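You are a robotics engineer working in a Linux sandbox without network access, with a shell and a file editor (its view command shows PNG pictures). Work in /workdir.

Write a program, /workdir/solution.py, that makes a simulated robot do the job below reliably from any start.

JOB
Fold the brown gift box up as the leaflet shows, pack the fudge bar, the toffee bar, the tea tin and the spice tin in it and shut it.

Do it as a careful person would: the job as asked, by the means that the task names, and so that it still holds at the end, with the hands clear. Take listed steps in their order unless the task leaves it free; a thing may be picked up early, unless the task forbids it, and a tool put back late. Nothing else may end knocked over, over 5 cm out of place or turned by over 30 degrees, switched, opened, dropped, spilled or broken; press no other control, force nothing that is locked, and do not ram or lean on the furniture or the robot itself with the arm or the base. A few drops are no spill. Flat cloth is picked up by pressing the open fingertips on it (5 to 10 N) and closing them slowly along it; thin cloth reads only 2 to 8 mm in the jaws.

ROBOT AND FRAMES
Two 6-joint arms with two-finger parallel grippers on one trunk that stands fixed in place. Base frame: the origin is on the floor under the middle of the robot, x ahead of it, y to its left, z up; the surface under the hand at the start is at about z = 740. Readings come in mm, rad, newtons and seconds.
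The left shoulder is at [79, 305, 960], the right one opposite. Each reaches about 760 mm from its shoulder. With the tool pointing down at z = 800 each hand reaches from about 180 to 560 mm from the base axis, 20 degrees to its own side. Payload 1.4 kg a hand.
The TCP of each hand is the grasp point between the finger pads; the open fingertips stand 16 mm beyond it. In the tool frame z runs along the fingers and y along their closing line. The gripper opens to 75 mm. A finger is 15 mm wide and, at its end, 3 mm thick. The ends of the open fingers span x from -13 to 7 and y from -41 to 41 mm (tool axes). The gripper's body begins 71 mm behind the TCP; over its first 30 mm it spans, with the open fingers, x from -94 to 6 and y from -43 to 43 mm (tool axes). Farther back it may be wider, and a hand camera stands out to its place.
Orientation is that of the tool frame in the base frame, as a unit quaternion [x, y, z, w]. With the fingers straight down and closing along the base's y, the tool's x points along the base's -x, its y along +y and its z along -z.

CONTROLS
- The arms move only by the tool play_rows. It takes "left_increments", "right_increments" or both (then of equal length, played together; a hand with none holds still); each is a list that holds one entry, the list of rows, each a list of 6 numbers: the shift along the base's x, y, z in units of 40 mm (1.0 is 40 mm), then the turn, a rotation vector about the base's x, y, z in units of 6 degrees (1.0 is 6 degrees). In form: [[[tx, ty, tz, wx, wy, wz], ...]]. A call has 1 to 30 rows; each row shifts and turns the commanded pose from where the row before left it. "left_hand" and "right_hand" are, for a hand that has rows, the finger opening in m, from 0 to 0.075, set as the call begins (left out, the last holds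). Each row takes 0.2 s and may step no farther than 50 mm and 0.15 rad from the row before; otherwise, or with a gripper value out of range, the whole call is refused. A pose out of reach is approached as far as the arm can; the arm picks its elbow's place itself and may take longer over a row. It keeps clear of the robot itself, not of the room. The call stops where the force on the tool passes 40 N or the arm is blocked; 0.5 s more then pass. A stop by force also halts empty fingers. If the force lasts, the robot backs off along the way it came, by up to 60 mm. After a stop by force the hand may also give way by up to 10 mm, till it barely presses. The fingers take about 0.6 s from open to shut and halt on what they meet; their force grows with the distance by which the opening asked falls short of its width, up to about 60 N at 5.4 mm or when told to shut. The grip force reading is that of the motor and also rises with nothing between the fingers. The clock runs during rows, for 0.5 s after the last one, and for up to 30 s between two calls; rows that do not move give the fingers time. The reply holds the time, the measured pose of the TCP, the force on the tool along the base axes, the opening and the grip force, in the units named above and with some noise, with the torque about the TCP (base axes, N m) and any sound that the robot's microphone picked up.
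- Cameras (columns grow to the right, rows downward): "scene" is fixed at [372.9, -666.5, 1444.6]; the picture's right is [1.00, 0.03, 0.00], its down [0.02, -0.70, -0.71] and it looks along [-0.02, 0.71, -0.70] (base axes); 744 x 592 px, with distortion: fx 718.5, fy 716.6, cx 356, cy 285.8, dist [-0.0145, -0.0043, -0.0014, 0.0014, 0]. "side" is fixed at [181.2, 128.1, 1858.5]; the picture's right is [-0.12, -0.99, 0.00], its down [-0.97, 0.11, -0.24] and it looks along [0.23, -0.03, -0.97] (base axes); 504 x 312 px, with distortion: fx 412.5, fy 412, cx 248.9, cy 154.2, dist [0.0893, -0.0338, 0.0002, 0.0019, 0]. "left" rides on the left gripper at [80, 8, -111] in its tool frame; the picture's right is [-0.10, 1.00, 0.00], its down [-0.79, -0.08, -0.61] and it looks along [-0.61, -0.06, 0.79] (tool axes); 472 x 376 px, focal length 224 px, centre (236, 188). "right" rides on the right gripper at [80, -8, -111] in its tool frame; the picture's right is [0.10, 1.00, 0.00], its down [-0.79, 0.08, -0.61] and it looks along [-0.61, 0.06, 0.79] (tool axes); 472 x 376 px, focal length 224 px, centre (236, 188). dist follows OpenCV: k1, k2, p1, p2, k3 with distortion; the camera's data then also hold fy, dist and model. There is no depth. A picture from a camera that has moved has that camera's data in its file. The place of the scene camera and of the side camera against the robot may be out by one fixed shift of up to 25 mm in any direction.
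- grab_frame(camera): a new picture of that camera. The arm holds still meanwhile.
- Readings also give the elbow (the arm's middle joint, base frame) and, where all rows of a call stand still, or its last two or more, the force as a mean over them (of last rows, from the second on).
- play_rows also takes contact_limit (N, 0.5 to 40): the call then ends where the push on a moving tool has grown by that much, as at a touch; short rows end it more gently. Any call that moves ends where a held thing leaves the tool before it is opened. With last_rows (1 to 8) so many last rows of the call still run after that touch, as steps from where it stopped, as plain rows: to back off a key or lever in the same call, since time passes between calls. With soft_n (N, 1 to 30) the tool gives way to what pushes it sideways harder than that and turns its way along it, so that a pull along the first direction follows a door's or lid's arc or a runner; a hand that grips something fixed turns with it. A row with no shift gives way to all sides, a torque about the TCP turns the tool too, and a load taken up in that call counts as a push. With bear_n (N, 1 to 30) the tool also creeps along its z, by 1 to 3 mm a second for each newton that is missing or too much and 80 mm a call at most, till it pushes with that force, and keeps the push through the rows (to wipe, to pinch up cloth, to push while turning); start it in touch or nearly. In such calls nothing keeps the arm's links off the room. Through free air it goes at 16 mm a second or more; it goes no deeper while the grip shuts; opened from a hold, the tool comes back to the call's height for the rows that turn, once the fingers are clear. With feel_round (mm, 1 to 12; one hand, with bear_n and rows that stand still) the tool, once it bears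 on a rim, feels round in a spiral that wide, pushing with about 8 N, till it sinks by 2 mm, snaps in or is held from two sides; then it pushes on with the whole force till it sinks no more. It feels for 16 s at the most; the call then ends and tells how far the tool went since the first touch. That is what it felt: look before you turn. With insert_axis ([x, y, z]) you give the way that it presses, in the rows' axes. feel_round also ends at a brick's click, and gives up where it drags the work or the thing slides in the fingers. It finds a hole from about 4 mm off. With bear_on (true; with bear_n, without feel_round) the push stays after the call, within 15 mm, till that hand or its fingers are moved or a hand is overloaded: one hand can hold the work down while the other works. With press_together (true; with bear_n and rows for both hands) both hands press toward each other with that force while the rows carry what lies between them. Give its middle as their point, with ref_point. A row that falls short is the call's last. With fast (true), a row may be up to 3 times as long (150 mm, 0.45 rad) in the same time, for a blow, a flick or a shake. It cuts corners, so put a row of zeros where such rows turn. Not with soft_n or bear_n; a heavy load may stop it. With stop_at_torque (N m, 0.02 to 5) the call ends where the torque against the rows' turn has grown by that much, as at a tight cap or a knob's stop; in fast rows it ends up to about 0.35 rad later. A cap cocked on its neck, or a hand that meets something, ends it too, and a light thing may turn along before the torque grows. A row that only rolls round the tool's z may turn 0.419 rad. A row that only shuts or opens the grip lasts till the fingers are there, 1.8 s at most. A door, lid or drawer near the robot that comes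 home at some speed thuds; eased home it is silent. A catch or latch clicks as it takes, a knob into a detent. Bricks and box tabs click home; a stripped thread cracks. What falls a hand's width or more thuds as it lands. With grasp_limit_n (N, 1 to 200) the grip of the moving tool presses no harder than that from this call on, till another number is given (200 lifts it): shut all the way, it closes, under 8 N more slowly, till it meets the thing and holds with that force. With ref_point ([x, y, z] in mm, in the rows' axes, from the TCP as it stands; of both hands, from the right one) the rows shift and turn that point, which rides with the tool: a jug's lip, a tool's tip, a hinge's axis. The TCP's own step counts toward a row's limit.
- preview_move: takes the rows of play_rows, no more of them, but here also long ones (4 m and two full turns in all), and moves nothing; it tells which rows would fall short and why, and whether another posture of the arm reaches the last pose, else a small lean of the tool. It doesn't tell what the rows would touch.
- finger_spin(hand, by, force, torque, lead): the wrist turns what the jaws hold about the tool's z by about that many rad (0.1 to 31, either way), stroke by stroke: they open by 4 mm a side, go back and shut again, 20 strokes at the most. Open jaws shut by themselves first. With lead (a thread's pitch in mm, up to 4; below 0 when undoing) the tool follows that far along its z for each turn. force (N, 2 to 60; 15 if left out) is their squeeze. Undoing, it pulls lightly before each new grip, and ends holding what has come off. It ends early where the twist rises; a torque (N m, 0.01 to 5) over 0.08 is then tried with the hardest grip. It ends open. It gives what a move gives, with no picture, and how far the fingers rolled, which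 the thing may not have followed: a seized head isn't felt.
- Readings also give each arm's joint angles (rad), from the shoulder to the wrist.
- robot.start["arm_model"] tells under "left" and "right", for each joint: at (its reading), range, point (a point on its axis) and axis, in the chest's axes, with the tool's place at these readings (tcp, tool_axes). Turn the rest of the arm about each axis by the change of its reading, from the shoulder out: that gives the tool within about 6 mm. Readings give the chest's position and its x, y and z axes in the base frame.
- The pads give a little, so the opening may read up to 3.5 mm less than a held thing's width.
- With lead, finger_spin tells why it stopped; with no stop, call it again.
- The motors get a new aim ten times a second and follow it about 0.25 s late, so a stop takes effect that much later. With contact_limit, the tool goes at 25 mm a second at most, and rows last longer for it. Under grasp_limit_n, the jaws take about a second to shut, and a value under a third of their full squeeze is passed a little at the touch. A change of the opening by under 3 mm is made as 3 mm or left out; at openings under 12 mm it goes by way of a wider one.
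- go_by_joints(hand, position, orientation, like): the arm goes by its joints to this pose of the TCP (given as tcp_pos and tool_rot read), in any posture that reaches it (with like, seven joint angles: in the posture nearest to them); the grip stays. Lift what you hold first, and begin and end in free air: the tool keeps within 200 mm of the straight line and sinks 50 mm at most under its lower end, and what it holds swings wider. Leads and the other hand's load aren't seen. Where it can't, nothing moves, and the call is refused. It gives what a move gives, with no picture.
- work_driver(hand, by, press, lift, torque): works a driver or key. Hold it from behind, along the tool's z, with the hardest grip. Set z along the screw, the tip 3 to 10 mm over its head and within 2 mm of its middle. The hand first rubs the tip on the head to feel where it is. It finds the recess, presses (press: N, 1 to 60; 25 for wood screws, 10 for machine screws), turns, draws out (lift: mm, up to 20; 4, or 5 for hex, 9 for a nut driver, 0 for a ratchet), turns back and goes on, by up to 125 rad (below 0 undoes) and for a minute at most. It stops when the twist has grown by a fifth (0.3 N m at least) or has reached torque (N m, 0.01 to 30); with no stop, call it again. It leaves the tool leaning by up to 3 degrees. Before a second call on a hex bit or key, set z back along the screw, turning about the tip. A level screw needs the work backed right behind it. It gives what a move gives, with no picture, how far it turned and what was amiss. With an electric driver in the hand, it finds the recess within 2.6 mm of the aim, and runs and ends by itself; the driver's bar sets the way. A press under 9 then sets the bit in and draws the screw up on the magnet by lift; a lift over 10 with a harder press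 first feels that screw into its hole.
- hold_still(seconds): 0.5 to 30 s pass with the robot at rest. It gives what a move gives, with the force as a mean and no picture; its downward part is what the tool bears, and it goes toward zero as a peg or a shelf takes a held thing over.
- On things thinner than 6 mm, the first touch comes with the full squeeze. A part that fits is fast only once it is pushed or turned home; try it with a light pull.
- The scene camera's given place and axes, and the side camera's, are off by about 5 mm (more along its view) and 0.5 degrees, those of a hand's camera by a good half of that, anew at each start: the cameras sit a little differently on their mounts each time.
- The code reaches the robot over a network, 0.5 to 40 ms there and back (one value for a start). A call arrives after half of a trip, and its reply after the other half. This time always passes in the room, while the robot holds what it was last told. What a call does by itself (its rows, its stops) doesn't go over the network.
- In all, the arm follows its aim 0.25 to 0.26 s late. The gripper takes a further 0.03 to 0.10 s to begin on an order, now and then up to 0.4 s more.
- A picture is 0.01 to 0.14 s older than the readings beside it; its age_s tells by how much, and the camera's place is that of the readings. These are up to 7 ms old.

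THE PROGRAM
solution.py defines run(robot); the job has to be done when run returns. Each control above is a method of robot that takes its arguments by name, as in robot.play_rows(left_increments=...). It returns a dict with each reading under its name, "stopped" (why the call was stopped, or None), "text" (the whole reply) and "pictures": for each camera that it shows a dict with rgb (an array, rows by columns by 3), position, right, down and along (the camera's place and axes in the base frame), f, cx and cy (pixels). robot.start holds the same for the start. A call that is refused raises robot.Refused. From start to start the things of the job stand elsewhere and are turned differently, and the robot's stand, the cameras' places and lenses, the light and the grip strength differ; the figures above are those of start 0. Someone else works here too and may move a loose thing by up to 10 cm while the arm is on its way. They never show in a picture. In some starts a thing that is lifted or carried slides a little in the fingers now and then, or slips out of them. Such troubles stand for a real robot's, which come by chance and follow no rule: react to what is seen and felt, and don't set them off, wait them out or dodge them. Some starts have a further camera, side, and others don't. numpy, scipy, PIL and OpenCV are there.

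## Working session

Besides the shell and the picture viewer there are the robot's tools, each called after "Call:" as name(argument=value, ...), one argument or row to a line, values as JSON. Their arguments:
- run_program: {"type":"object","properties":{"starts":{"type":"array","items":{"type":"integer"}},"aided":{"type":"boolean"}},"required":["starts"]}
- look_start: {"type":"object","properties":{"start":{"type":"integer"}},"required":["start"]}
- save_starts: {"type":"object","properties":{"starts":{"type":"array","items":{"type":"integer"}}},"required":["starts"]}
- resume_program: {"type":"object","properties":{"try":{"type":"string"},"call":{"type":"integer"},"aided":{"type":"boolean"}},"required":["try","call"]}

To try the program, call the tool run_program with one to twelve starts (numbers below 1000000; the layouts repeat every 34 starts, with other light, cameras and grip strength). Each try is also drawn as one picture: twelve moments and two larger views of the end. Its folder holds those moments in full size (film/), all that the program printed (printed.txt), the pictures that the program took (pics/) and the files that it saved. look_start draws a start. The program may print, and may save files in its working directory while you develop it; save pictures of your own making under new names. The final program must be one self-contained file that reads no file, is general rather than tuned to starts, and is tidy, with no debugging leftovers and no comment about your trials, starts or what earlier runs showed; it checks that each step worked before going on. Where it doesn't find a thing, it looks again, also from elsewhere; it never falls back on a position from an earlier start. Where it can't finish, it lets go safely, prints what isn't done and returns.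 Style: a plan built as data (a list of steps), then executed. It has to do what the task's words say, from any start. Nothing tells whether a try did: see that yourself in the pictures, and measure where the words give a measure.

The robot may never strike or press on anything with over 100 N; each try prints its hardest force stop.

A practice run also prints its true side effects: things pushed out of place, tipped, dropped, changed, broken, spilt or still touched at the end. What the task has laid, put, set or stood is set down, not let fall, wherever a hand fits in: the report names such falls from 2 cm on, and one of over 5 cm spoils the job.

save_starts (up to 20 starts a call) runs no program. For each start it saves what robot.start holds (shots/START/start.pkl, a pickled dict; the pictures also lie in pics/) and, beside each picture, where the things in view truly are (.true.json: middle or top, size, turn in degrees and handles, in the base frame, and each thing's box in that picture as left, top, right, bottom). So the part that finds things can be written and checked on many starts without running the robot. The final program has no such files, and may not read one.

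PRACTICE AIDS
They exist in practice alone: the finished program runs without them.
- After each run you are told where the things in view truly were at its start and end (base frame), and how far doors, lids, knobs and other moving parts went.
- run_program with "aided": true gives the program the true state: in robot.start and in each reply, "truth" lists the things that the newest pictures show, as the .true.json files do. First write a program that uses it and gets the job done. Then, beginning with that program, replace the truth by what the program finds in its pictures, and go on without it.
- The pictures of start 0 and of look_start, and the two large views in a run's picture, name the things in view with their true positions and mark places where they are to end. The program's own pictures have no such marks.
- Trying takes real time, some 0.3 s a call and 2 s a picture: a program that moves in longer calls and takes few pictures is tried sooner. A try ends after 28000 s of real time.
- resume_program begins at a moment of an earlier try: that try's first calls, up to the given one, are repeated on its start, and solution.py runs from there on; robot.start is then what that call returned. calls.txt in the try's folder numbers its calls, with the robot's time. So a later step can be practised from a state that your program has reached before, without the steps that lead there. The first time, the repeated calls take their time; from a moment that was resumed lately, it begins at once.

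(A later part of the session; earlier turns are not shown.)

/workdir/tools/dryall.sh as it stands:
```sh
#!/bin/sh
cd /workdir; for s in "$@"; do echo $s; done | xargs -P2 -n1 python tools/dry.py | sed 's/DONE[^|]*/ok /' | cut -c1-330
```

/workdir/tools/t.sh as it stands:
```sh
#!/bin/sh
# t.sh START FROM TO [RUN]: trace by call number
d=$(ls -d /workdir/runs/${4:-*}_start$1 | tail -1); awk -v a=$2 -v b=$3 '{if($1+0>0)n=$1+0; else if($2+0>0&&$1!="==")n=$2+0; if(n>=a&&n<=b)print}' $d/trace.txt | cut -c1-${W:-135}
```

```bash
cd /workdir; cat src/c_look.py; export OMP_NUM_THREADS=1; sh tools/dryall.sh 13 32 2>&1 | tail -12
```

```text
# ---------------------------------------------------------------- looking

FLAT = dict.fromkeys(PANELS, 0.0)
Shot = namedtuple('Shot', 'picture joints on_tool')
FINGERTIPS = [(4.7, -40, 14.8), (4.7, 39.6, 14.8)]
SWAYING = ['near side', 'far side', 'back wall']
LOOKOUTS = [(330, 450, 10), (330, 170, 10), (320, 130, -12), (320, 380, -12), (430, 330, 25)]


def is_sound(match):
    return match.seen > max(35, match.missed)


def line_up(picture, box):
    """Corrects a camera's pose by the flat blank in its picture."""
    starts = [nudged(box, (x, y, 0)) for x, y in ((0, 0), *product((-16, 16), repeat=2))]
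    match = max((match_box([picture], start, FLAT, box_play=(0, 0)) for start in starts), key=merit)
    picture.pose = box @ inverse(match.box) @ match.camera


def sight_fingertips(pictures):
    """The pixels of the tips of the open fingers, which are dark and stay put in all pictures of their hand's camera."""
    value, tips = np.median([picture.value for picture in pictures], 0), []
    for left in 140, 235:
        window = cv2.resize(value[135:195, left:left + 95], None, fx=4, fy=4, interpolation=cv2.INTER_CUBIC)
        _, patches, sizes, _ = cv2.connectedComponentsWithStats(np.uint8(window < np.percentile(window, (3, 50)).mean()))
        tips.append(np.argwhere(patches == 1 + sizes[1:, 4].argmax())[:500].mean(0)[::-1] / 4 + (left, 135) - 0.375)
    return np.array(tips)


def fit_arms(shots, box):
    """Sets the arms' errors so that they explain their cameras' views of the blank; gives its place and the worst misfit."""
    play, views = np.diag(np.repeat([0.7, 0.2], 3) ** 2), {}
    for arm in shots:
        matches = [(shot, match_box([shot.picture], box, FLAT, box_play=(0, 0))) for shot in shots[arm]]
        views[arm] = [(shot, inverse(match.camera @ FOCUS) @ box, np.linalg.inv(np.linalg.cholesky(match.spread[3:, 3:] / 4 + play)))
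                      for shot, match in matches if match.seen > max(40, 1.5 * match.missed)]
        require(len(views[arm]) > 1, f'the {arm.name} camera does not make out the blank')
    tips = {arm: sight_fingertips([shot.picture for shot in shots[arm]]) for arm in shots}

    def misfits(arm, blank):
        shot = shots[arm][0]
        parts = [2 * np.ravel(shot.picture.pixels(place(inverse(shot.on_tool @ arm.mount), FINGERTIPS)) - tips[arm])]
        for shot, to_camera, whiten in views[arm]:
            shift, spin = gap(np.eye(4), to_camera @ inverse(blank) @ arm.true_pose(shot.joints) @ shot.on_tool @ arm.mount @ FOCUS)
            parts.append(whiten @ np.r_[shift, np.degrees(spin)])
        return np.concatenate(parts)

    def errors(values):
        for arm, own in zip(shots, np.split(values[3:], 2)):
            arm.assume(own)
        misfit = np.concatenate([misfits(arm, nudged(box, values)) for arm in shots])
        return np.r_[values[3:], np.sign(misfit) * 2 * np.log1p(misfit ** 2 / 4) ** 0.5]

    values = least_squares(errors, np.zeros(3 + 2 * len(ERROR_SPREAD)), ftol=1e-4, max_nfev=30).x
    errors(values)
    return nudged(box, values), max(np.median(abs(misfits(arm, nudged(box, values)))) + (len(views[arm]) < 4) for arm in shots)


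class Looking:
    """Finds and follows the box and the sweets."""

    def picture(self, arm=None):
        """A new picture by an arm's camera, or else by the scene camera."""
        camera = arm.name if arm else 'scene'
        picture = Picture(self.robot.grab_frame(camera=camera)['pictures'][camera])
        if arm:
            picture.pose = arm.pose @ inverse(arm.read) @ picture.given @ arm.mount
        if self.scene is not None:
            picture.pose, picture.play = (picture.pose, (0.7, 0.25)) if arm else (self.scene, (2.5, 0.1))
        return picture

    def pictures_around(self, arms):
        """Pictures of the whole table, one by one, from more and more places."""
        yield self.picture()
        for arm in arms:
            self.park(self.other(arm))
            for x, y, lean in LOOKOUTS:
                self.hands.travel(arm, arm.nearest(way(on_table(x, arm.side * y, 90), (0, 0, 195), lean=lean)), 195, grip=0)
                yield self.picture(arm)
            self.park(arm)

    def find_blank(self):
        self.scene = None
        self.park(*self.hands.arms)
        for picture in self.pictures_around(self.hands.arms):
            places = (search_box(picture, on_table(450, y, 0), FLAT, range(0, 360, 5), 170) for y in (-170, 0, 170))
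            match = max((match_box([picture], box, FLAT, reaches=(9, 6, 4, 4)) for box in places), key=merit)
            if match.seen > max(70, 1.5 * match.missed):
                self.mirror = np.sign(match.box[1, 1])
                self.box = match.box @ np.diag([self.mirror, 1, 1, 1])
                return
        raise Trouble('the flat box is not in sight')

    def viewpoints(self, arm, count=7):
        """Postures, as unlike as can be, in which an arm keeps to its own side and its camera sees much of the blank."""
        toward, rim, options = -arm.side * heading(place(self.box, (0, 60, 0)) - arm.base), self.rim()[::4], []
        picture = Picture(self.robot.start['pictures'][arm.name])
        for joints in np.radians(self.dice.uniform((toward - 30, 0, 40, -10, 55, -100), (toward + 30, 65, 130, 82, 125, 100), (4000, 6))):
            pose = arm.chain(joints)[0]
            x, y, z = place(pose, [TIP, (-44, 0, -130), (80, 0, -111)]).T
            if 90 < z[0] - TABLE < 170 and pose[2, 2] < -0.7 and x.max() < 560 and (y * arm.side).min() > -70 and arm.room(joints) > 5:
                picture.pose = pose @ arm.camera
                pixels = picture.project(rim)
                clear = picture.shows(pixels, 15) & (pixels[:, 1] < np.maximum(150, 80 + abs(pixels[:, 0] - 236)))
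                options.append((clear @ norm(rim - picture.pose[:3, 3]) ** -0.5, joints))
        require(len(options) > count, f'the {arm.name} camera cannot get a view of the blank')
        good = [joints for _, joints in sorted(options, key=lambda option: -option[0])[:max(count, len(options) // 3)]]
        chosen = good[:1]
        while len(chosen) < count:
            chosen.append(max(good, key=lambda joints: norm((joints - chosen) * (1, 1, 1, 1, 1.5, 0.6)).min()))
        return sorted(chosen, key=lambda joints: joints[5] * arm.side)

    def circle_blank(self, arm):
        shots = []
        for joints in self.viewpoints(arm):
            self.hands.travel(arm, Way(arm.true_pose(joints)), 70, grip=75)
            picture = self.picture(arm)
            picture.play = (15, 3)
            line_up(picture, self.box)
            shots.append(Shot(picture, arm.joints, inverse(arm.read) @ picture.given))
        self.park(arm)
        return shots

    def calibrate(self):
        """Finds the flat blank and uses it as a gauge for the errors of the arms' readings and of the cameras' poses."""
        self.find_blank()
        self.park(*self.hands.arms)
        before, shots = self.picture(), {arm: self.circle_blank(arm) for arm in self.hands.arms}
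        for _ in range(3):
            self.box, misfit = fit_arms(shots, self.box)
            for arm in shots:
                arm.pose, arm.goal = arm.true_pose(arm.joints), Way(arm.true_pose(arm.aim))
                for picture, joints, on_tool in shots[arm]:
                    picture.pose, picture.play = arm.true_pose(joints) @ on_tool @ arm.mount, (6, 1.5)
        line_up(before, self.box)
        first, after = match_box([before], self.box, FLAT, box_play=(0, 0), reaches=(9, 6, 4, 4)), self.picture()
        after.pose, after.play = first.camera, (0, 0)
        again = match_box([after], self.box, FLAT, box_play=(0, 0), reaches=(4,))
        require(misfit < 1.5 and again.seen > 0.7 * first.seen - 10, 'the views of the blank do not agree')
        self.scene = first.camera if is_sound(first) else before.given

    def look(self, arm, guesses=(), edges=()):
        """Updates the box's place from an arm's camera and the scene camera.

        Each guess is a list of ways in which some panels may be bent; the one that fits best is taken and refined.
        The panels named as edges are measured by their cut edges.
        """
        pictures = [self.picture(arm), self.picture()]
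        swaying = [panel for panel in SWAYING if 15 < self.angles[panel] != 90]
        match = match_box(pictures, self.box, self.angles, swaying)
        if match.seen < 2 * match.missed + 20:
            places = [search_box(picture, self.box, self.angles, range(-40, 41, 5), radius) for picture in pictures for radius in (50, 140)]
            match = max([match] + [match_box(pictures, box, self.angles, swaying) for box in places], key=merit)
        angles = dict(self.angles)
        for panel in edges:
            angles[panel] = sight_cut_edge(pictures[0], match.box, angles, panel) + 0.01
        for bends in guesses:
            best = max((match_box(pictures, match.box, {**angles, **bend}, sorted({*bend, *swaying}), (3, 1), (14, 9, 6, 4), 4)
                        for bend in bends), key=merit)
            angles.update({panel: best.angles[panel] for panel in bends[0]})
        if guesses or edges:
            match = max((match_box(pictures, box, angles, swaying) for box in (self.box, match.box)), key=merit)
        require(is_sound(match), 'the box does not look as it should')
        self.box, self.angles = match.box, angles

    def inspect(self, hand, y, guesses=(), edges=()):
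        """Looks down on the box from over its middle line, where raised panels stand out against the table."""
        arm = self.arm(hand)
        self.park(self.other(arm))
        self.hands.travel(arm, arm.nearest(way(self.site((0, y), (1, 0), (0, ENDS[hand])), (0, 0, 110))), 100, grip=0)
        self.look(arm, guesses, edges)

    def spot_sweets(self, picture, names):
        """Notes where a picture shows some sweets; gives those that it does not show."""
        sightings = {name: sight_sweet(picture, SWEETS[name]) for name in names}
        self.sweets.update({name: found[0].site for name, found in sightings.items() if found})
        return [name for name in names if not sightings[name]]

    def find_sweets(self, names=SWEETS):
        known = [self.sweets[name][1, 3] for name in names if name in self.sweets]
        for picture in self.pictures_around(sorted(self.hands.arms, key=lambda arm: -arm.side * sum(known))):
            names = self.spot_sweets(picture, names)
            if not names:
                return
        raise Trouble(f'the {names[0]} is not in sight')
32 | ok | 631
13 | ok | 682
```

Call:
run_program(
  starts=[13,32,23,6],
  aided=true,
)

```text
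start 13: the program ran to its end; ended at 875 s after 592 calls; force stops 0; side effects: none; picture: runs/050_start13/film.png
truly, at the start (base frame, mm): brown gift box middle [456.0, 40.0, 741.0], turned -44.0 degrees; fudge bar middle [650.0, 379.0, 751.0], turned 25.0 degrees; brown gift box inside top [457.0, 41.0, 743.0], turned -44.0 degrees; toffee bar middle [365.0, -286.0, 751.0], turned 74.0 degrees; tea tin middle [437.0, 303.0, 751.0], turned -140.0 degrees; spice tin middle [550.0, -225.0, 751.0], turned 171.0 degrees; brown gift box inner wall middle [343.0, -77.0, 741.0], turned to -0.0 degrees (shut 90.0, open 0.0); brown gift box wall top middle [363.0, -57.0, 741.0], turned to -0.0 degrees (shut 90.0, open 0.0); brown gift box front wall middle [383.0, -36.0, 741.0], turned to -0.0 degrees (shut 90.0, open 0.0); brown gift box right front ear middle [462.0, -112.0, 741.0], turned to -0.0 degrees (shut 90.0, open 0.0); brown gift box left front ear middle [304.0, 40.0, 741.0], turned to -0.0 degrees (shut 90.0, open 0.0); brown gift box left side middle [377.0, 116.0, 741.0], turned to -0.0 degrees (shut 90.0, open 0.0); brown gift box right side middle [535.0, -36.0, 741.0], turned to -0.0 degrees (shut 90.0, open 0.0); brown gift box left back ear middle [449.0, 191.0, 741.0], turned to 0.0 degrees (shut 90.0, open 0.0); brown gift box back wall middle [528.0, 115.0, 741.0], turned to -0.0 degrees (shut 90.0, open 0.0); brown gift box left lid wing middle [528.0, 258.0, 741.0], turned to 0.0 degrees (shut 90.0, open 0.0)
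truly, at the end (base frame, mm): brown gift box middle [385.0, -34.0, 741.0], turned 0.0 degrees; fudge bar middle [420.0, 0.0, 754.0], turned -90.0 degrees; brown gift box inside top [385.0, -32.0, 743.0], turned 0.0 degrees; toffee bar middle [345.0, -63.0, 754.0], turned 90.0 degrees; tea tin middle [348.0, 6.0, 754.0], turned 126.0 degrees; spice tin middle [417.0, -69.0, 754.0], turned -100.0 degrees; brown gift box wall top middle [384.0, -110.0, 793.0], turned to 89.7 degrees (shut 90.0, open 0.0); brown gift box left front ear middle [330.0, -110.0, 767.0], turned to 89.6 degrees (shut 90.0, open 0.0); brown gift box front wall middle [384.0, -113.0, 767.0], turned to 89.4 degrees (shut 90.0, open 0.0); brown gift box lid flap middle [384.0, -102.0, 774.0], turned to 88.1 degrees (shut 90.0, open 0.0); brown gift box inner wall middle [384.0, -106.0, 767.0], turned to 89.5 degrees (shut 90.0, open 0.0); brown gift box left back ear middle [330.0, 42.0, 767.0], turned to 89.5 degrees (shut 90.0, open 0.0); brown gift box back wall middle [385.0, 46.0, 767.0], turned to 87.4 degrees (shut 90.0, open 0.0); brown gift box lid middle [385.0, -27.0, 794.0], turned to 91.5 degrees (shut 90.0, open 0.0); brown gift box left lid wing middle [305.0, -30.0, 774.0], turned to 88.3 degrees (shut 90.0, open 0.0); brown gift box left side middle [301.0, -34.0, 767.0], turned to 90.3 degrees (shut 90.0, open 0.0)
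truly, parts that move: brown gift box inner wall turns from 90 (shut) to 0 (open) degrees: -0 at the start, -0 to 110 on the way, 89.5 at the end; brown gift box wall top turns from 90 (shut) to 0 (open) degrees: -0 at the start, -0 to 97.7 on the way, 89.7 at the end; brown gift box front wall turns from 90 (shut) to 0 (open) degrees: -0 at the start, -0 to 90.5 on the way, 89.4 at the end; brown gift box right front ear turns from 90 (shut) to 0 (open) degrees: -0 at the start, -76.4 to 171.2 on the way, 89.6 at the end; brown gift box left front ear turns from 90 (shut) to 0 (open) degrees: -0 at the start, -76.9 to 172 on the way, 89.6 at the end; brown gift box left side turns from 90 (shut) to 0 (open) degrees: -0 at the start, -0 to 160.7 on the way, 90.3 at the end; brown gift box right side turns from 90 (shut) to 0 (open) degrees: -0 at the start, -0 to 160.7 on the way, 89.8 at the end; brown gift box left back ear turns from 90 (shut) to 0 (open) degrees: 0 at the start, -76.9 to 170.6 on the way, 89.5 at the end

start 32: the program ran to its end; ended at 797 s after 536 calls; force stops 1, the hardest at 44 N; side effects: none; picture: runs/050_start32/film.png
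truly, at the start (base frame, mm): brown gift box middle [392.0, 22.0, 741.0], turned 170.0 degrees; fudge bar middle [337.0, 372.0, 751.0], turned -130.0 degrees; brown gift box inside top [392.0, 20.0, 743.0], turned 170.0 degrees; toffee bar middle [591.0, -284.0, 751.0], turned 40.0 degrees; tea tin middle [390.0, 271.0, 751.0], turned 16.0 degrees; spice tin middle [385.0, -361.0, 751.0], turned 137.0 degrees; brown gift box right front ear middle [302.0, 144.0, 741.0], turned to -0.0 degrees (shut 90.0, open 0.0); brown gift box right side middle [284.0, 41.0, 741.0], turned to -0.0 degrees (shut 90.0, open 0.0); brown gift box front wall middle [410.0, 125.0, 741.0], turned to -0.0 degrees (shut 90.0, open 0.0); brown gift box wall top middle [415.0, 154.0, 741.0], turned to -0.0 degrees (shut 90.0, open 0.0); brown gift box inner wall middle [420.0, 182.0, 741.0], turned to -0.0 degrees (shut 90.0, open 0.0); brown gift box right lid wing middle [259.0, -165.0, 741.0], turned to 0.0 degrees (shut 90.0, open 0.0); brown gift box lid middle [357.0, -179.0, 741.0], turned to 0.0 degrees (shut 90.0, open 0.0); brown gift box right back ear middle [266.0, -62.0, 741.0], turned to 0.0 degrees (shut 90.0, open 0.0); brown gift box back wall middle [374.0, -81.0, 741.0], turned to -0.0 degrees (shut 90.0, open 0.0); brown gift box lid flap middle [341.0, -273.0, 741.0], turned to 0.0 degrees (shut 90.0, open 0.0)
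truly, at the end (base frame, mm): brown gift box middle [381.0, 28.0, 741.0], turned 180.0 degrees; fudge bar middle [346.0, 60.0, 754.0], turned 90.0 degrees; brown gift box inside top [381.0, 27.0, 743.0], turned 180.0 degrees; toffee bar middle [411.0, -1.0, 754.0], turned 90.0 degrees; spice tin middle [341.0, -12.0, 754.0], turned -127.0 degrees; brown gift box wall top middle [382.0, 104.0, 793.0], turned to 88.7 degrees (shut 90.0, open 0.0); brown gift box right front ear middle [327.0, 105.0, 767.0], turned to 89.6 degrees (shut 90.0, open 0.0); brown gift box front wall middle [382.0, 108.0, 767.0], turned to 89.4 degrees (shut 90.0, open 0.0); brown gift box lid flap middle [382.0, 96.0, 774.0], turned to 88.0 degrees (shut 90.0, open 0.0); brown gift box inner wall middle [382.0, 100.0, 768.0], turned to 90.5 degrees (shut 90.0, open 0.0); brown gift box left front ear middle [437.0, 104.0, 767.0], turned to 89.6 degrees (shut 90.0, open 0.0); brown gift box right back ear middle [325.0, -47.0, 767.0], turned to 89.4 degrees (shut 90.0, open 0.0); brown gift box back wall middle [381.0, -52.0, 767.0], turned to 87.4 degrees (shut 90.0, open 0.0); brown gift box lid middle [381.0, 21.0, 794.0], turned to 91.6 degrees (shut 90.0, open 0.0); brown gift box right lid wing middle [302.0, 25.0, 774.0], turned to 89.0 degrees (shut 90.0, open 0.0); brown gift box right side middle [297.0, 29.0, 767.0], turned to 89.6 degrees (shut 90.0, open 0.0)
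truly, parts that move: brown gift box right front ear turns from 90 (shut) to 0 (open) degrees: -0 at the start, -76.2 to 169.4 on the way, 89.6 at the end; brown gift box right side turns from 90 (shut) to 0 (open) degrees: -0 at the start, -0 to 160.5 on the way, 89.6 at the end; brown gift box front wall turns from 90 (shut) to 0 (open) degrees: -0 at the start, -0 to 90.4 on the way, 89.4 at the end; brown gift box wall top turns from 90 (shut) to 0 (open) degrees: -0 at the start, -0 to 98.1 on the way, 88.7 at the end; brown gift box inner wall turns from 90 (shut) to 0 (open) degrees: -0 at the start, -0 to 107.8 on the way, 90.5 at the end; brown gift box right lid wing turns from 90 (shut) to 0 (open) degrees: 0 at the start, 0 to 172 on the way, 89 at the end; brown gift box lid turns from 90 (shut) to 0 (open) degrees: 0 at the start, -2.1 to 92.1 on the way, 91.6 at the end; brown gift box right back ear turns from 90 (shut) to 0 (open) degrees: 0 at the start, -76.1 to 171.5 on the way, 89.4 at the end

start 23: the program ran to its end; ended at 879 s after 585 calls; force stops 0; side effects: none; picture: runs/050_start23/film.png
truly, at the start (base frame, mm): brown gift box middle [448.0, -107.0, 741.0], turned 131.0 degrees; fudge bar middle [370.0, 169.0, 751.0], turned -172.0 degrees; brown gift box inside top [447.0, -108.0, 743.0], turned 131.0 degrees; toffee bar middle [633.0, -474.0, 751.0], turned 67.0 degrees; tea tin middle [560.0, 312.0, 751.0], turned -5.0 degrees; spice tin middle [479.0, -371.0, 751.0], turned -34.0 degrees; brown gift box left lid wing middle [356.0, -318.0, 741.0], turned to 0.0 degrees (shut 90.0, open 0.0); brown gift box lid flap middle [222.0, -303.0, 741.0], turned to 0.0 degrees (shut 90.0, open 0.0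); brown gift box lid middle [294.0, -241.0, 741.0], turned to 0.0 degrees (shut 90.0, open 0.0); brown gift box left back ear middle [441.0, -258.0, 741.0], turned to 0.0 degrees (shut 90.0, open 0.0)
truly, at the end (base frame, mm): brown gift box middle [385.0, 27.0, 741.0], turned -180.0 degrees; fudge bar middle [344.0, 52.0, 754.0], turned 90.0 degrees; brown gift box inside top [385.0, 25.0, 743.0], turned -180.0 degrees; toffee bar middle [419.0, -5.0, 754.0], turned -90.0 degrees; tea tin middle [419.0, 58.0, 754.0], turned -86.0 degrees; spice tin middle [348.0, -10.0, 754.0], turned 58.0 degrees; brown gift box wall top middle [385.0, 103.0, 793.0], turned to 89.1 degrees (shut 90.0, open 0.0); brown gift box right front ear middle [330.0, 102.0, 767.0], turned to 89.6 degrees (shut 90.0, open 0.0); brown gift box front wall middle [385.0, 106.0, 767.0], turned to 89.4 degrees (shut 90.0, open 0.0); brown gift box lid flap middle [385.0, 95.0, 774.0], turned to 88.0 degrees (shut 90.0, open 0.0); brown gift box inner wall middle [385.0, 99.0, 767.0], turned to 90.1 degrees (shut 90.0, open 0.0); brown gift box left front ear middle [440.0, 103.0, 767.0], turned to 89.6 degrees (shut 90.0, open 0.0); brown gift box right back ear middle [331.0, -50.0, 767.0], turned to 89.5 degrees (shut 90.0, open 0.0); brown gift box back wall middle [386.0, -53.0, 767.0], turned to 87.4 degrees (shut 90.0, open 0.0); brown gift box left back ear middle [442.0, -49.0, 767.0], turned to 89.4 degrees (shut 90.0, open 0.0); brown gift box lid middle [385.0, 20.0, 794.0], turned to 91.6 degrees (shut 90.0, open 0.0)
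truly, parts that move: brown gift box left lid wing turns from 90 (shut) to 0 (open) degrees: 0 at the start, 0 to 172 on the way, 88.8 at the end; brown gift box lid flap turns from 90 (shut) to 0 (open) degrees: 0 at the start, 0 to 134.1 on the way, 88 at the end; brown gift box lid turns from 90 (shut) to 0 (open) degrees: 0 at the start, -1.2 to 92.1 on the way, 91.6 at the end; brown gift box left back ear turns from 90 (shut) to 0 (open) degrees: 0 at the start, -78.7 to 162.6 on the way, 89.4 at the end; brown gift box right front ear turns from 90 (shut) to 0 (open) degrees: -0 at the start, -75.3 to 171.9 on the way, 89.6 at the end; brown gift box right side turns from 90 (shut) to 0 (open) degrees: 0 at the start, 0 to 160.2 on the way, 90.8 at the end; brown gift box back wall turns from 90 (shut) to 0 (open) degrees: -0 at the start, -2.2 to 90.5 on the way, 87.4 at the end; brown gift box right lid wing turns from 90 (shut) to 0 (open) degrees: 0 at the start, 0 to 172 on the way, 89.3 at the end

start 6: the program ran to its end; ended at 956 s after 655 calls; force stops 1, the hardest at 40 N; side effects: gb toffee broken; picture: runs/050_start6/film.png
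truly, at the start (base frame, mm): brown gift box middle [408.0, -57.0, 741.0], turned -20.0 degrees; fudge bar middle [543.0, 381.0, 751.0], turned -100.0 degrees; brown gift box inside top [408.0, -55.0, 743.0], turned -20.0 degrees; toffee bar middle [337.0, -446.0, 751.0], turned -46.0 degrees; tea tin middle [266.0, 134.0, 751.0], turned -132.0 degrees; spice tin middle [412.0, -334.0, 751.0], turned -167.0 degrees; brown gift box left back ear middle [340.0, 78.0, 741.0], turned to 0.0 degrees (shut 90.0, open 0.0); brown gift box inner wall middle [353.0, -210.0, 741.0], turned to -0.0 degrees (shut 90.0, open 0.0); brown gift box wall top middle [363.0, -183.0, 741.0], turned to -0.0 degrees (shut 90.0, open 0.0); brown gift box left lid wing middle [384.0, 172.0, 741.0], turned to 0.0 degrees (shut 90.0, open 0.0); brown gift box front wall middle [373.0, -156.0, 741.0], turned to -0.0 degrees (shut 90.0, open 0.0); brown gift box left front ear middle [269.0, -119.0, 741.0], turned to -0.0 degrees (shut 90.0, open 0.0); brown gift box left side middle [305.0, -20.0, 741.0], turned to -0.0 degrees (shut 90.0, open 0.0); brown gift box back wall middle [443.0, 42.0, 741.0], turned to -0.0 degrees (shut 90.0, open 0.0); brown gift box lid middle [476.0, 135.0, 741.0], turned to 0.0 degrees (shut 90.0, open 0.0); brown gift box right front ear middle [476.0, -193.0, 741.0], turned to -0.0 degrees (shut 90.0, open 0.0)
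truly, at the end (base frame, mm): brown gift box middle [388.0, -36.0, 741.0], turned 0.0 degrees; fudge bar middle [421.0, -2.0, 754.0], turned 90.0 degrees; brown gift box inside top [388.0, -34.0, 743.0], turned 0.0 degrees; toffee bar middle [328.0, -65.0, 752.0], turned 90.0 degrees; tea tin middle [349.0, 8.0, 754.0], turned 153.0 degrees; spice tin middle [423.0, -72.0, 754.0], turned -71.0 degrees; brown gift box wall top middle [388.0, -112.0, 793.0], turned to 89.0 degrees (shut 90.0, open 0.0); brown gift box lid middle [389.0, 72.0, 853.0], turned to 46.0 degrees (shut 90.0, open 0.0); brown gift box left front ear middle [333.0, -111.0, 767.0], turned to 89.6 degrees (shut 90.0, open 0.0); brown gift box front wall middle [388.0, -115.0, 767.0], turned to 89.4 degrees (shut 90.0, open 0.0); brown gift box lid flap middle [389.0, 46.0, 932.0], turned to 73.0 degrees (shut 90.0, open 0.0); brown gift box inner wall middle [388.0, -108.0, 767.0], turned to 90.2 degrees (shut 90.0, open 0.0); brown gift box left lid wing middle [308.0, 53.0, 855.0], turned to 86.2 degrees (shut 90.0, open 0.0); brown gift box right front ear middle [443.0, -112.0, 767.0], turned to 89.6 degrees (shut 90.0, open 0.0); brown gift box right lid wing middle [469.0, 52.0, 855.0], turned to 87.8 degrees (shut 90.0, open 0.0); brown gift box back wall middle [389.0, 60.0, 761.0], turned to 48.1 degrees (shut 90.0, open 0.0)
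truly, parts that move: brown gift box left back ear turns from 90 (shut) to 0 (open) degrees: 0 at the start, -77.5 to 170.8 on the way, 89.3 at the end; brown gift box inner wall turns from 90 (shut) to 0 (open) degrees: -0 at the start, -0 to 108.3 on the way, 90.2 at the end; brown gift box wall top turns from 90 (shut) to 0 (open) degrees: -0 at the start, -0.1 to 98 on the way, 89 at the end; brown gift box left lid wing turns from 90 (shut) to 0 (open) degrees: 0 at the start, 0 to 168.5 on the way, 86.2 at the end; brown gift box front wall turns from 90 (shut) to 0 (open) degrees: -0 at the start, -0 to 90.5 on the way, 89.4 at the end; brown gift box left front ear turns from 90 (shut) to 0 (open) degrees: -0 at the start, -77.6 to 170.2 on the way, 89.6 at the end; brown gift box left side turns from 90 (shut) to 0 (open) degrees: -0 at the start, -0 to 161 on the way, 89.2 at the end; brown gift box back wall turns from 90 (shut) to 0 (open) degrees: -0 at the start, -1.7 to 90.5 on the way, 48.1 at the end
```

```bash
cd /workdir
cat tools/s.sh; sh tools/s.sh
```

```text
#!/bin/sh
# s.sh [RUN]: compact summaries of a run
r=${1:-$(ls /workdir/runs | tail -1 | cut -c1-3)}
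for d in /workdir/runs/${r}_*; do echo; echo "## ${d##*/}"; sed -E 's/^== ([0-9]+) [a-z ]+ ([0-9]+)-[0-9]+ t[0-9]+/[\1@\2/; s/^ +look/look/; s/ VISION//; s/:[0-9]+<[a-z_]+//; s/out of reach, approached as far as the arm can://' $d/sum.txt | cut -c1-${W:-130} | tr '\n' '|'; done; echo

## 050_start13
gauge -1,0,0 mirror 1.0 0,-1,0,1,0,-3 0,0,0,3,0,-2|[0@0|[1@37|[2@39|[3@75 ns:56|[4@127 fs:72|[5@181 ns:87 nfe:-36 nbe:-36 fs:89 ffe:-37 fbe:-37|[6@216 ns:73 nfe:89 fs:82 ffe:88|[7@241 ns:77 nbe:87 fs:72 fbe:88|[8@267 fs:90|[9@283 FW:26 ns:88|315 seat_tab:1076 r e2,-2,-7 F1,4,19 w10 wt:80 iw:100 heard: click, click|look 323 inspect err 1,1,0 FW 92/90 wt 90/80 iw 90/99|[10@299 FW:89 wt:90 iw:90|[11@327 nw:61|look 386 check:931 err 0,0,-1 fw 16/24|[12@365 fw:61|[13@402 nw:89 fw:89|[14@432 flap:70 fw:85|[15@485 BW:32|[16@500|[17@512|[18@524|[19@548|[20@560 BW:87 lid:92 flap:88|DONE|
## 050_start23
gauge -2,-1,0 mirror -1.0 0,0,0,1,0,2 0,0,-1,0,1,0|[0@0|[1@36|[2@38|[3@62 ns:55|[4@120 fs:72|look 196 approach err 7,-2,0|[5@187 ns:86 nfe:-35 nbe:-35 fs:90 ffe:-38 fbe:-38|[6@221 ns:82 nfe:89 fs:82 ffe:89|[7@246 ns:69 nbe:83 fs:72 fbe:83|[8@272 fs:91|[9@288 FW:19 ns:87|322 seat_tab:1076 l e2,5,-6 F2,-2,18 w11 wt:81 iw:100 heard: click, click|look 330 inspect err 1,2,0 FW 90/90 wt 82/81 iw 91/98|[10@304 FW:89 wt:89 iw:90|look 356 check:931 err 2,-4,0 nw 19/26|[11@334 nw:61|[12@372 fw:61|[13@409 nw:89 fw:90|[14@440 flap:69|[15@477 BW:31 nbe:87|[16@492|[17@517|[18@529|[19@542|[20@554 BW:87 lid:92 flap:88 fbe:89|DONE|
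## 050_start32
gauge -1,2,0 mirror -1.0 0,0,0,1,-1,5 0,-1,0,3,2,0|[0@0|[1@37|[2@39|[3@52 ns:55|[4@90 fs:72|[5@143 ns:87 nfe:-36 nbe:-36 fs:89 ffe:-37 fbe:-37|[6@178 ns:82 nfe:88 fs:82 ffe:88|look 213 approach err 4,4,1|[7@203 ns:76 nbe:88 fs:74 fbe:88|[8@229 fs:90|[9@245 FW:26 ns:88|277 seat_tab:1076 l e1,0,-4 F0,0,1 w10 wt:82 iw:99 heard: click, click stopped in row 5 (left hand): the force on the tool passed |!! 279 lock the front wall: the left hand was held up|look 293 inspect err 1,1,0 FW 88/90 wt 91/81 iw 90/98|[10@261 FW:89 wt:89 iw:90 nfe:90|[11@297 nw:61|[12@335 fw:60|[13@372 nw:90 fw:91|look 424 check:931 err 0,-3,0 flap 10/24|[14@403 flap:69|[15@440 BW:32|[16@455|[17@468|[18@480|[19@493|look 530 inspect err 0,0,0 BW 89/87 lid 85/92|[20@505 BW:87 lid:92 flap:88|DONE|
## 050_start6
gauge 0,0,0 mirror 1.0 0,1,-1,5,0,-1 0,-1,0,2,-1,0|[0@0|[1@36|45 carry:1255 l e-111,-236,-1 F-2,1,0 w38 tea:(287,145,751,0) stopped in row 4 (left hand): the held thing left the tool; the comm|!! 47 make room: the left hand was held up|[2@38|look 106 check:931 err -4,1,0 ns 8/15|[3@85 ns:56|[4@137 fs:72|[5@203 ns:87 nfe:-37 nbe:-37 fs:88 ffe:-36 fbe:-36|[6@238 ns:82 nfe:88 fs:82 ffe:89|look 273 approach err 11,-2,0|[7@263 ns:76 nbe:88 fs:72 fbe:85|[8@289 fs:89|[9@305 FW:26 ns:88|337 seat_tab:1076 r e0,-1,-4 F-3,-1,1 w10 wt:81 iw:100 heard: click, click stopped in row 5 (right hand): the force on the tool pa|!! 339 lock the front wall: the right hand was held up|look 353 inspect err 3,0,1 FW 91/90 wt 89/80 iw 90/99|[10@321 FW:89 wt:89 iw:90|look 379 check:931 err 1,1,0 nw 17/26|[11@357 nw:61|[12@395 fw:61|[13@432 nw:86 fw:89|[14@462 flap:69|[15@499 BW:32|[16@514|[17@526|[18@538|[19@552|579 tuck_fla:1157 r e5,59,48 F0,0,2 w37 B:(386,-54,1,0) fud:(419,-20,754,0) tof:(350,-84,754,0) tea:(348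,-11,754,0) spi:(423,-89,7|!! 581 shut the lid: the right hand was held up|look 591 inspect err -12,2,-8|!! 591 shut the lid: the box does not look as it should|!! 601 shut the lid: the box does not look as it should|look 614 inspect err 2,-1,0 BW 41/46 lid 27/20|!! 649 shut the lid: the lid does not stay shut|[20@564 BW:48 lid:46 flap:73 fbe:89|
```

View /workdir/runs/050_start13/film.png

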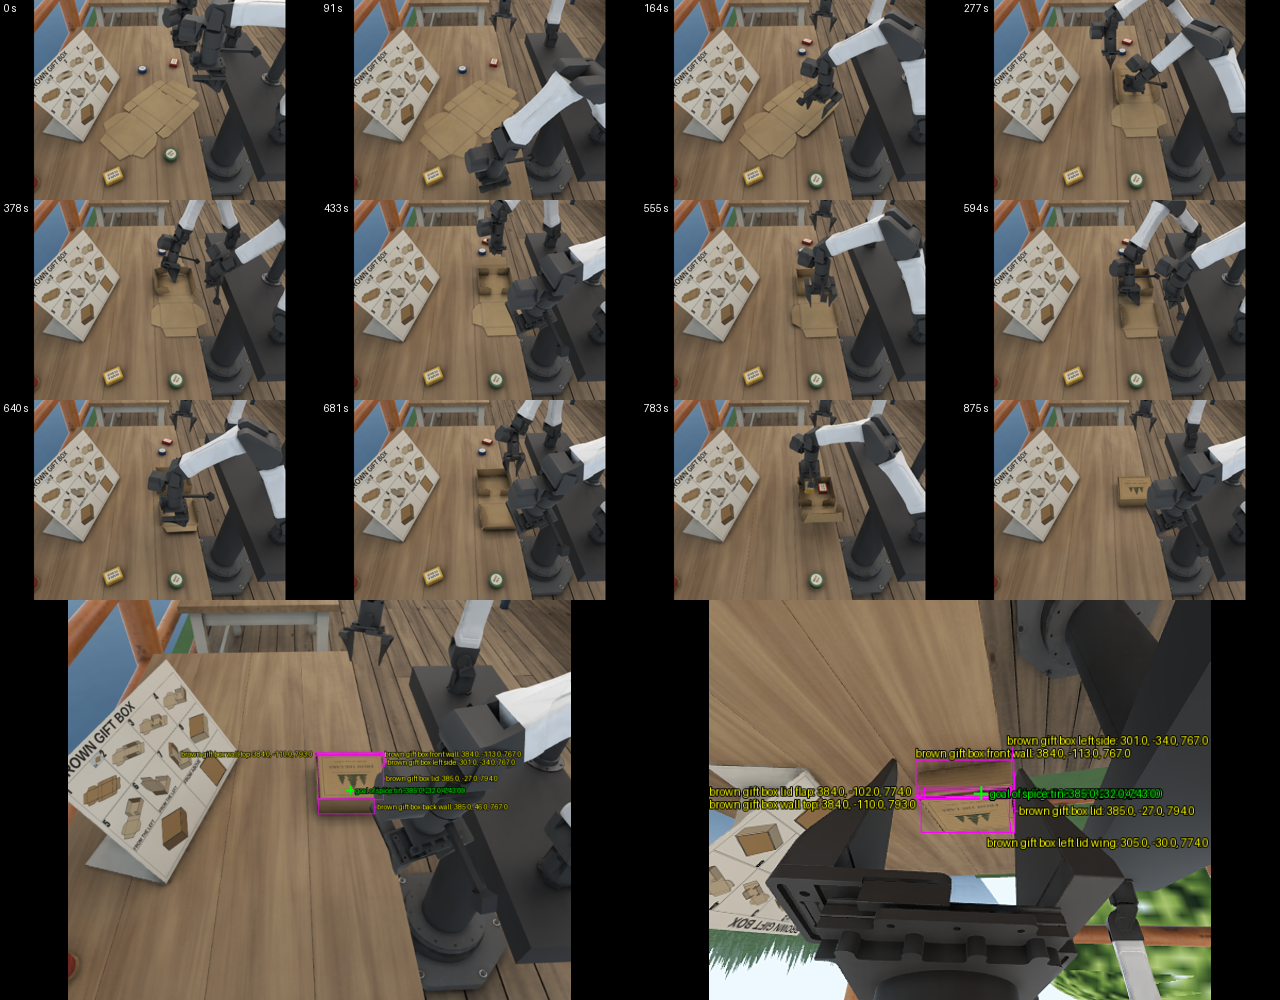

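```bash
cd /workdir; sh tools/t.sh 6 564 655 | cut -c1-210
```

```text
565 park:833<inspect l e-2,0,2 F1,-1,-1 w75 
566 inspect:757<shut_lid r e-3,-1,1 F-3,-4,0 w0 
   look 568 inspect:758<shut_lid err 1,-1,0 BW 34/32 lid -3/-0
569 swing_li:1133 r e1,1,-1 F0,0,2 w0 
570 swing_li:1134 r e1,1,2 F0,0,16 w0 
571 swing_li:1135 l e0,0,0 F0,0,3 w70 
572 swing_li:1138 l e-1,8,-4 F-5,6,4 w70 BW:90 lid:40 fbe:90
573 swing_li:1139 r e-2,-1,-2 F0,0,-3 w0 B:(383,-35,0,0) lid:37 fud:(417,-3,754,0) tof:(346,-65,754,0) tea:(345,7,754,0) spi:(419,-71,7
574 swing_li:1140 l e2,4,4 F-2,4,6 w70 B:(385,-44,0,0) lid:40 fud:(419,-11,754,0) tof:(349,-74,754,0) tea:(348,-1,754,0) spi:(422,-80,7
   look 576 swing_li:1142 err 2,0,0 lid 41/40
577 tuck_fla:1155 r e0,2,0 F-3,-1,0 w37 
578 tuck_fla:1156 r e5,44,33 F-4,-2,5 w38 B:(385,-48,1,0) lid:34 flap:121 nw:83 fud:(419,-15,754,0) tof:(350,-78,754,0) tea:(348,-5,754
579 tuck_fla:1157 r e5,59,48 F0,0,2 w37 B:(386,-54,1,0) fud:(419,-20,754,0) tof:(350,-84,754,0) tea:(348,-11,754,0) spi:(423,-89,754,0)
!! 581 shut the lid: the right hand was held up
582 let_go:1330 r e0,0,0 F0,0,0 w75 flap:73
583 let_go:1331 r e-1,-2,-2 F0,1,-2 w75 
584 let_go:1330 l e-1,0,1 F-1,1,-2 w75 B:(385,-58,1,0) lid:30 fud:(419,-23,754,0) tof:(350,-87,754,0) tea:(347,-14,754,0) spi:(422,-92,
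585 let_go:1331 l e-2,0,-1 F-1,-1,-3 w75 
586 park:833<let_go r e0,0,3 F3,0,1 w75 B:(389,-57,4,0) BW:65 lid:24 tof:(353,-87,754,0) spi:(426,-90,754,0)
587 park:833<let_go l e-2,-1,-1 F3,0,0 w75 B:(399,-46,8,0) lid:20 fud:(428,-8,754,0) tof:(365,-80,754,0) tea:(355,-9,754,0) spi:(440,-7
   spot 588
589 inspect:757<take_sto r e2,2,-1 F1,-1,0 w0 BW:46 fbe:86
   look 591 inspect:758<take_sto err -12,2,-8 VISION
!! 591 shut the lid: the box does not look as it should
592 let_go:1330 r e2,3,-1 F0,-1,1 w0 
593 let_go:1331 r e-2,-1,-1 F0,0,-3 w0 
594 let_go:1330 l e-1,-1,0 F3,0,1 w75 
595 let_go:1331 l e-2,-1,-1 F-2,-3,-2 w75 
596 park:833<let_go r e2,0,2 F4,0,1 w75 
597 park:833<let_go l e0,0,1 F0,0,2 w75 
   spot 598
599 inspect:757<take_sto r e0,-2,-1 F-1,-2,1 w0 
   look 601 inspect:758<take_sto err 0,0,0
!! 601 shut the lid: the box does not look as it should
602 let_go:1330 r e1,-1,0 F1,2,-1 w0 
603 let_go:1331 r e0,-2,-2 F-1,-1,-2 w0 
604 let_go:1330 l e0,-1,-2 F0,0,1 w75 
605 let_go:1331 l e0,2,-1 F-3,-2,-2 w75 
606 park:833<let_go r e0,-1,0 F2,0,2 w75 
607 park:833<let_go l e-1,-2,-1 F1,1,1 w75 
   spot 608
609 inspect:757<take_sto r e0,3,3 F-5,-3,-1 w0 
   look 611 inspect:758<take_sto err 2,-1,0
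612 inspect:757<shut_lid r e-1,2,0 F-2,-2,0 w0 
   look 614 inspect:758<shut_lid err 2,-1,0 BW 41/46 lid 27/20 VISION
615 approach:839<pinch r e0,0,-1 F0,0,1 w75 
   look 617 approach:840<pinch err 3,-1,-1
618 pinch:871 r e0,0,14 F-2,0,10 w74 
619 pinch:872 r e0,0,19 F-3,0,13 w74 
620 pinch:873 r e9,1,19 F-2,1,14 w2 B:(409,-46,9,0) fud:(435,-7,754,0) tof:(353,-82,754,2) tea:(363,-9,755,0) spi:(449,-76,755,0)
621 pinch:874 r e6,0,1 F-1,0,2 w2 B:(406,-47,9,0) tof:(350,-83,754,2) tea:(360,-10,754,0) spi:(446,-77,754,0)
622 drag:915 r e4,-5,-1 F-3,-5,0 w2 B:(388,-36,0,1) fud:(420,-2,755,1) tof:(327,-65,755,0) tea:(348,6,756,1) spi:(423,-72,755,1)
623 shift_bo:924 r e3,-3,1 F-2,-3,1 w40 
624 inspect:757<shift_bo r e3,0,-2 F0,-2,-2 w40 
625 inspect:757<shift_bo r e3,-1,1 F-4,-3,0 w0 
   look 627 inspect:758<shift_bo err 1,0,-1
628 swing_li:1133 r e-2,-1,2 F1,0,2 w0 
629 swing_li:1134 r e-2,0,3 F0,1,13 w0 
630 swing_li:1135 l e-1,-1,0 F1,1,1 w70 
631 swing_li:1138 l e-2,-1,-1 F-1,4,4 w70 BW:90 lid:46 fbe:90
632 swing_li:1139 r e0,0,0 F3,0,-3 w0 nw:86
633 swing_li:1140 l e-1,-1,-1 F-3,1,3 w70 lid:61
   look 635 swing_li:1142 err 1,1,0 lid 62/61
636 tuck_fla:1155 r e-2,-1,-3 F-4,-2,0 w37 
637 tuck_fla:1156 r e0,4,1 F-2,-3,1 w37 lid:66 flap:118
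638 tuck_fla:1157 r e1,9,1 F1,1,1 w37 BW:86 lid:81 flap:111
639 tuck_fla:1158 l e-2,7,-3 F-2,4,8 w70 BW:89
640 tuck_fla:1159 r e-1,1,0 F-3,0,-2 w37 flap:95
641 tuck_fla:1160 l e-2,5,4 F1,4,18 w71 
642 tuck_fla:1161 r e-1,-1,-3 F0,1,2 w0 
643 tuck_fla:1162 r e1,1,17 F-1,-3,26 w0 lid:84 tof:(328,-64,755,7)
644 tuck_fla:1163 r e-1,4,2 F1,0,-2 w0 lid:81 tof:(328,-66,752,0)
645 tuck_fla:1164 l e0,-2,2 F1,0,-3 w70 BW:85 lid:67 flap:74
646 park:833<inspect l e-2,-3,1 F2,0,1 w75 
647 inspect:757<shut_lid r e-2,-4,0 F-2,-3,1 w0 
   look 649 inspect:758<shut_lid err 0,0,-1 BW 88/85 lid 65/68
!! 649 shut the lid: the lid does not stay shut
650 let_go:1330 r e-1,-1,0 F-2,-1,0 w0 
651 let_go:1331 r e-1,-1,-2 F-4,-2,-2 w0 lid:46
652 let_go:1330 l e-2,-1,1 F2,1,1 w75 
653 let_go:1331 l e0,2,-2 F-4,-3,-2 w75 
654 park:833<let_go r e3,-1,-1 F0,2,0 w75 
655 park:833<let_go l e-1,1,-1 F-1,1,2 w75 BW:48
== 20 shut lid 564-655 t956 BW:48 lid:46 flap:73 fbe:89
```

```bash
cd /workdir; sh tools/t.sh 13 560 592 | cut -c1-170; sh tools/t.sh 6 330 339 | cut -c1-200;  sh tools/t.sh 13 308 327 | cut -c1-200; sh tools/t.sh 6 40 60 | cut -c1-200
```

```text
561 park:833<inspect l e-1,2,1 F3,1,1 w75 
562 inspect:757<shut_lid r e-3,1,-3 F-4,-3,0 w0 
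   look 564 inspect:758<shut_lid err 1,1,-1 BW 36/32 lid -6/-0
565 swing_li:1133 r e-1,1,-1 F0,-1,2 w0 
566 swing_li:1134 r e-1,1,2 F1,1,14 w0 
567 swing_li:1135 l e2,-2,1 F0,1,2 w70 
568 swing_li:1138 l e-1,4,-4 F-4,4,5 w70 BW:90 lid:45
569 swing_li:1139 r e-1,0,0 F0,0,-2 w0 
570 swing_li:1140 l e0,3,-4 F-3,2,3 w70 lid:62 fw:88
   look 572 swing_li:1142 err 2,1,0 lid 63/62
573 tuck_fla:1155 r e-1,-1,-3 F-1,0,-1 w37 
574 tuck_fla:1156 r e0,3,-1 F-2,-4,2 w37 lid:68 flap:113
575 tuck_fla:1157 r e0,10,-1 F0,-1,2 w37 BW:86 lid:82 flap:105
576 tuck_fla:1158 l e-2,10,-4 F-3,6,8 w70 BW:90 flap:100
577 tuck_fla:1159 r e-1,0,-2 F2,1,-2 w37 lid:88 flap:92
578 tuck_fla:1160 l e-1,9,-3 F0,3,16 w70 lid:92 flap:88
579 tuck_fla:1161 r e1,0,-1 F0,0,2 w0 
580 tuck_fla:1162 r e-2,-5,-8 F2,-2,18 w0 
581 tuck_fla:1163 r e-2,1,-1 F-1,-1,-3 w0 
582 tuck_fla:1164 l e-1,-1,-1 F-2,0,-2 w70 BW:87
583 park:833<inspect l e1,1,2 F1,0,0 w75 
584 inspect:757<shut_lid r e-1,0,-2 F0,0,1 w0 
   look 586 inspect:758<shut_lid err 1,2,-1 BW 87/87 lid 89/92
== 20 shut lid 560-586 t864 BW:87 lid:92 flap:88
587 let_go:1330 r e-1,1,0 F-1,-1,0 w0 
588 let_go:1331 r e-1,1,0 F3,4,1 w0 
589 let_go:1330 l e0,1,2 F0,-1,-2 w75 
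590 let_go:1331 l e1,-1,-1 F-2,-1,-2 w75 
591 park:833<let_go r e0,-1,-2 F6,1,2 w75 
592 park:833<let_go l e1,-1,-2 F0,1,1 w75 
DONE
330 roll_fro:1059 r e-2,-5,-3 F-2,-1,1 w0 FW:64 wt:5 iw:4
331 roll_fro:1060 r e-2,-7,-6 F1,-2,1 w50 FW:81
332 roll_fro:1064 r e-4,-1,-4 F0,-1,-4 w50 FW:88
333 roll_fro:1065 r e-3,-8,1 F-5,2,5 w50 wt:98 iw:59
334 seat_tab:1072 r e-1,1,7 F0,-1,4 w28 iw:54
335 seat_tab:1073 r e-1,-2,1 F4,0,0 w12 wt:71 iw:103
336 seat_tab:1075 r e-1,-5,4 F-4,2,1 w11 iw:108
337 seat_tab:1076 r e0,-1,-4 F-3,-1,1 w10 wt:81 iw:100 heard: click, click stopped in row 5 (right hand): the force on the tool passed 
!! 339 lock the front wall: the right hand was held up
308 roll_fro:1059 r e-2,-5,-4 F1,-3,2 w0 FW:63 wt:5 iw:4
309 roll_fro:1060 r e-2,-7,-6 F0,-1,1 w50 FW:80
310 roll_fro:1064 r e-4,-1,-3 F-1,-3,-3 w50 FW:87
311 roll_fro:1065 r e-1,-6,0 F-2,3,4 w51 FW:90 wt:98 iw:60
312 seat_tab:1072 r e-1,3,7 F0,-1,5 w28 iw:55
313 seat_tab:1073 r e-1,0,1 F1,2,2 w10 wt:70 iw:108
314 seat_tab:1075 r e0,-3,3 F-3,2,3 w10 
315 seat_tab:1076 r e2,-2,-7 F1,4,19 w10 wt:80 iw:100 heard: click, click
316 seat_tab:1079 r e-5,-2,-2 F4,1,-2 w24 
317 seat_tab:1080 r e-1,0,1 F2,2,-3 w24 
318 park:833<inspect l e2,-5,5 F-4,4,0 w0 
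319 park:833<inspect l e0,0,-1 F-1,1,-2 w0 
320 park:833<inspect l e1,0,-1 F2,1,-1 w75 
321 inspect:757<is_locke r e-1,0,-2 F3,0,0 w0 
   look 323 inspect:758<is_locke err 1,1,0 FW 92/90 wt 90/80 iw 90/99 VISION
324 lock_fro:1096 r e-3,0,-4 F-1,-1,0 w0 
325 lock_fro:1097 r e-1,3,-1 F2,0,24 w0 wt:90 iw:90
326 lock_fro:1098 r e1,-1,1 F3,2,-3 w0 
== 10 lock front wall 299-326 t484 FW:89 wt:90 iw:90
40 hover:1234 l e-2,1,-3 F2,0,1 w75 fud:(539,381,751,0)
   spot 41 tea 2,-1
42 carry:1249 l e-1,1,-3 F0,1,2 w75 
43 carry:1250 l e-3,1,-2 F1,0,2 w75 
44 carry:1251 l e-2,1,-4 F0,0,2 w50 tea:(263,131,752,0)
45 carry:1255 l e-111,-236,-1 F-2,1,0 w38 tea:(287,145,751,0) stopped in row 4 (left hand): the held thing left the tool; the commanded
!! 47 make room: the left hand was held up
48 let_go:1325 l e-4,1,-1 F4,-2,0 w0 
49 let_go:1330 r e0,0,0 F2,0,1 w75 
50 let_go:1331 r e-2,1,1 F-4,3,-4 w75 
51 let_go:1330 l e-3,2,-1 F1,-1,1 w0 
52 let_go:1331 l e1,-1,2 F-2,-3,-4 w0 
53 park:833<let_go r e2,0,1 F3,-2,0 w75 
54 park:833<let_go l e-1,0,1 F0,0,-3 w0 
55 park:833<let_go l e0,1,0 F-2,0,-1 w75 
   spot 56 fud 2,-2 tof -1,3 tea 1,-1 spi -1,1
57 inspect:757<take_sto r e2,0,3 F-5,-3,0 w0 
   look 59 inspect:758<take_sto err 0,-2,0
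60 park:833<clear_wa r e-2,1,1 F2,0,1 w75 
```

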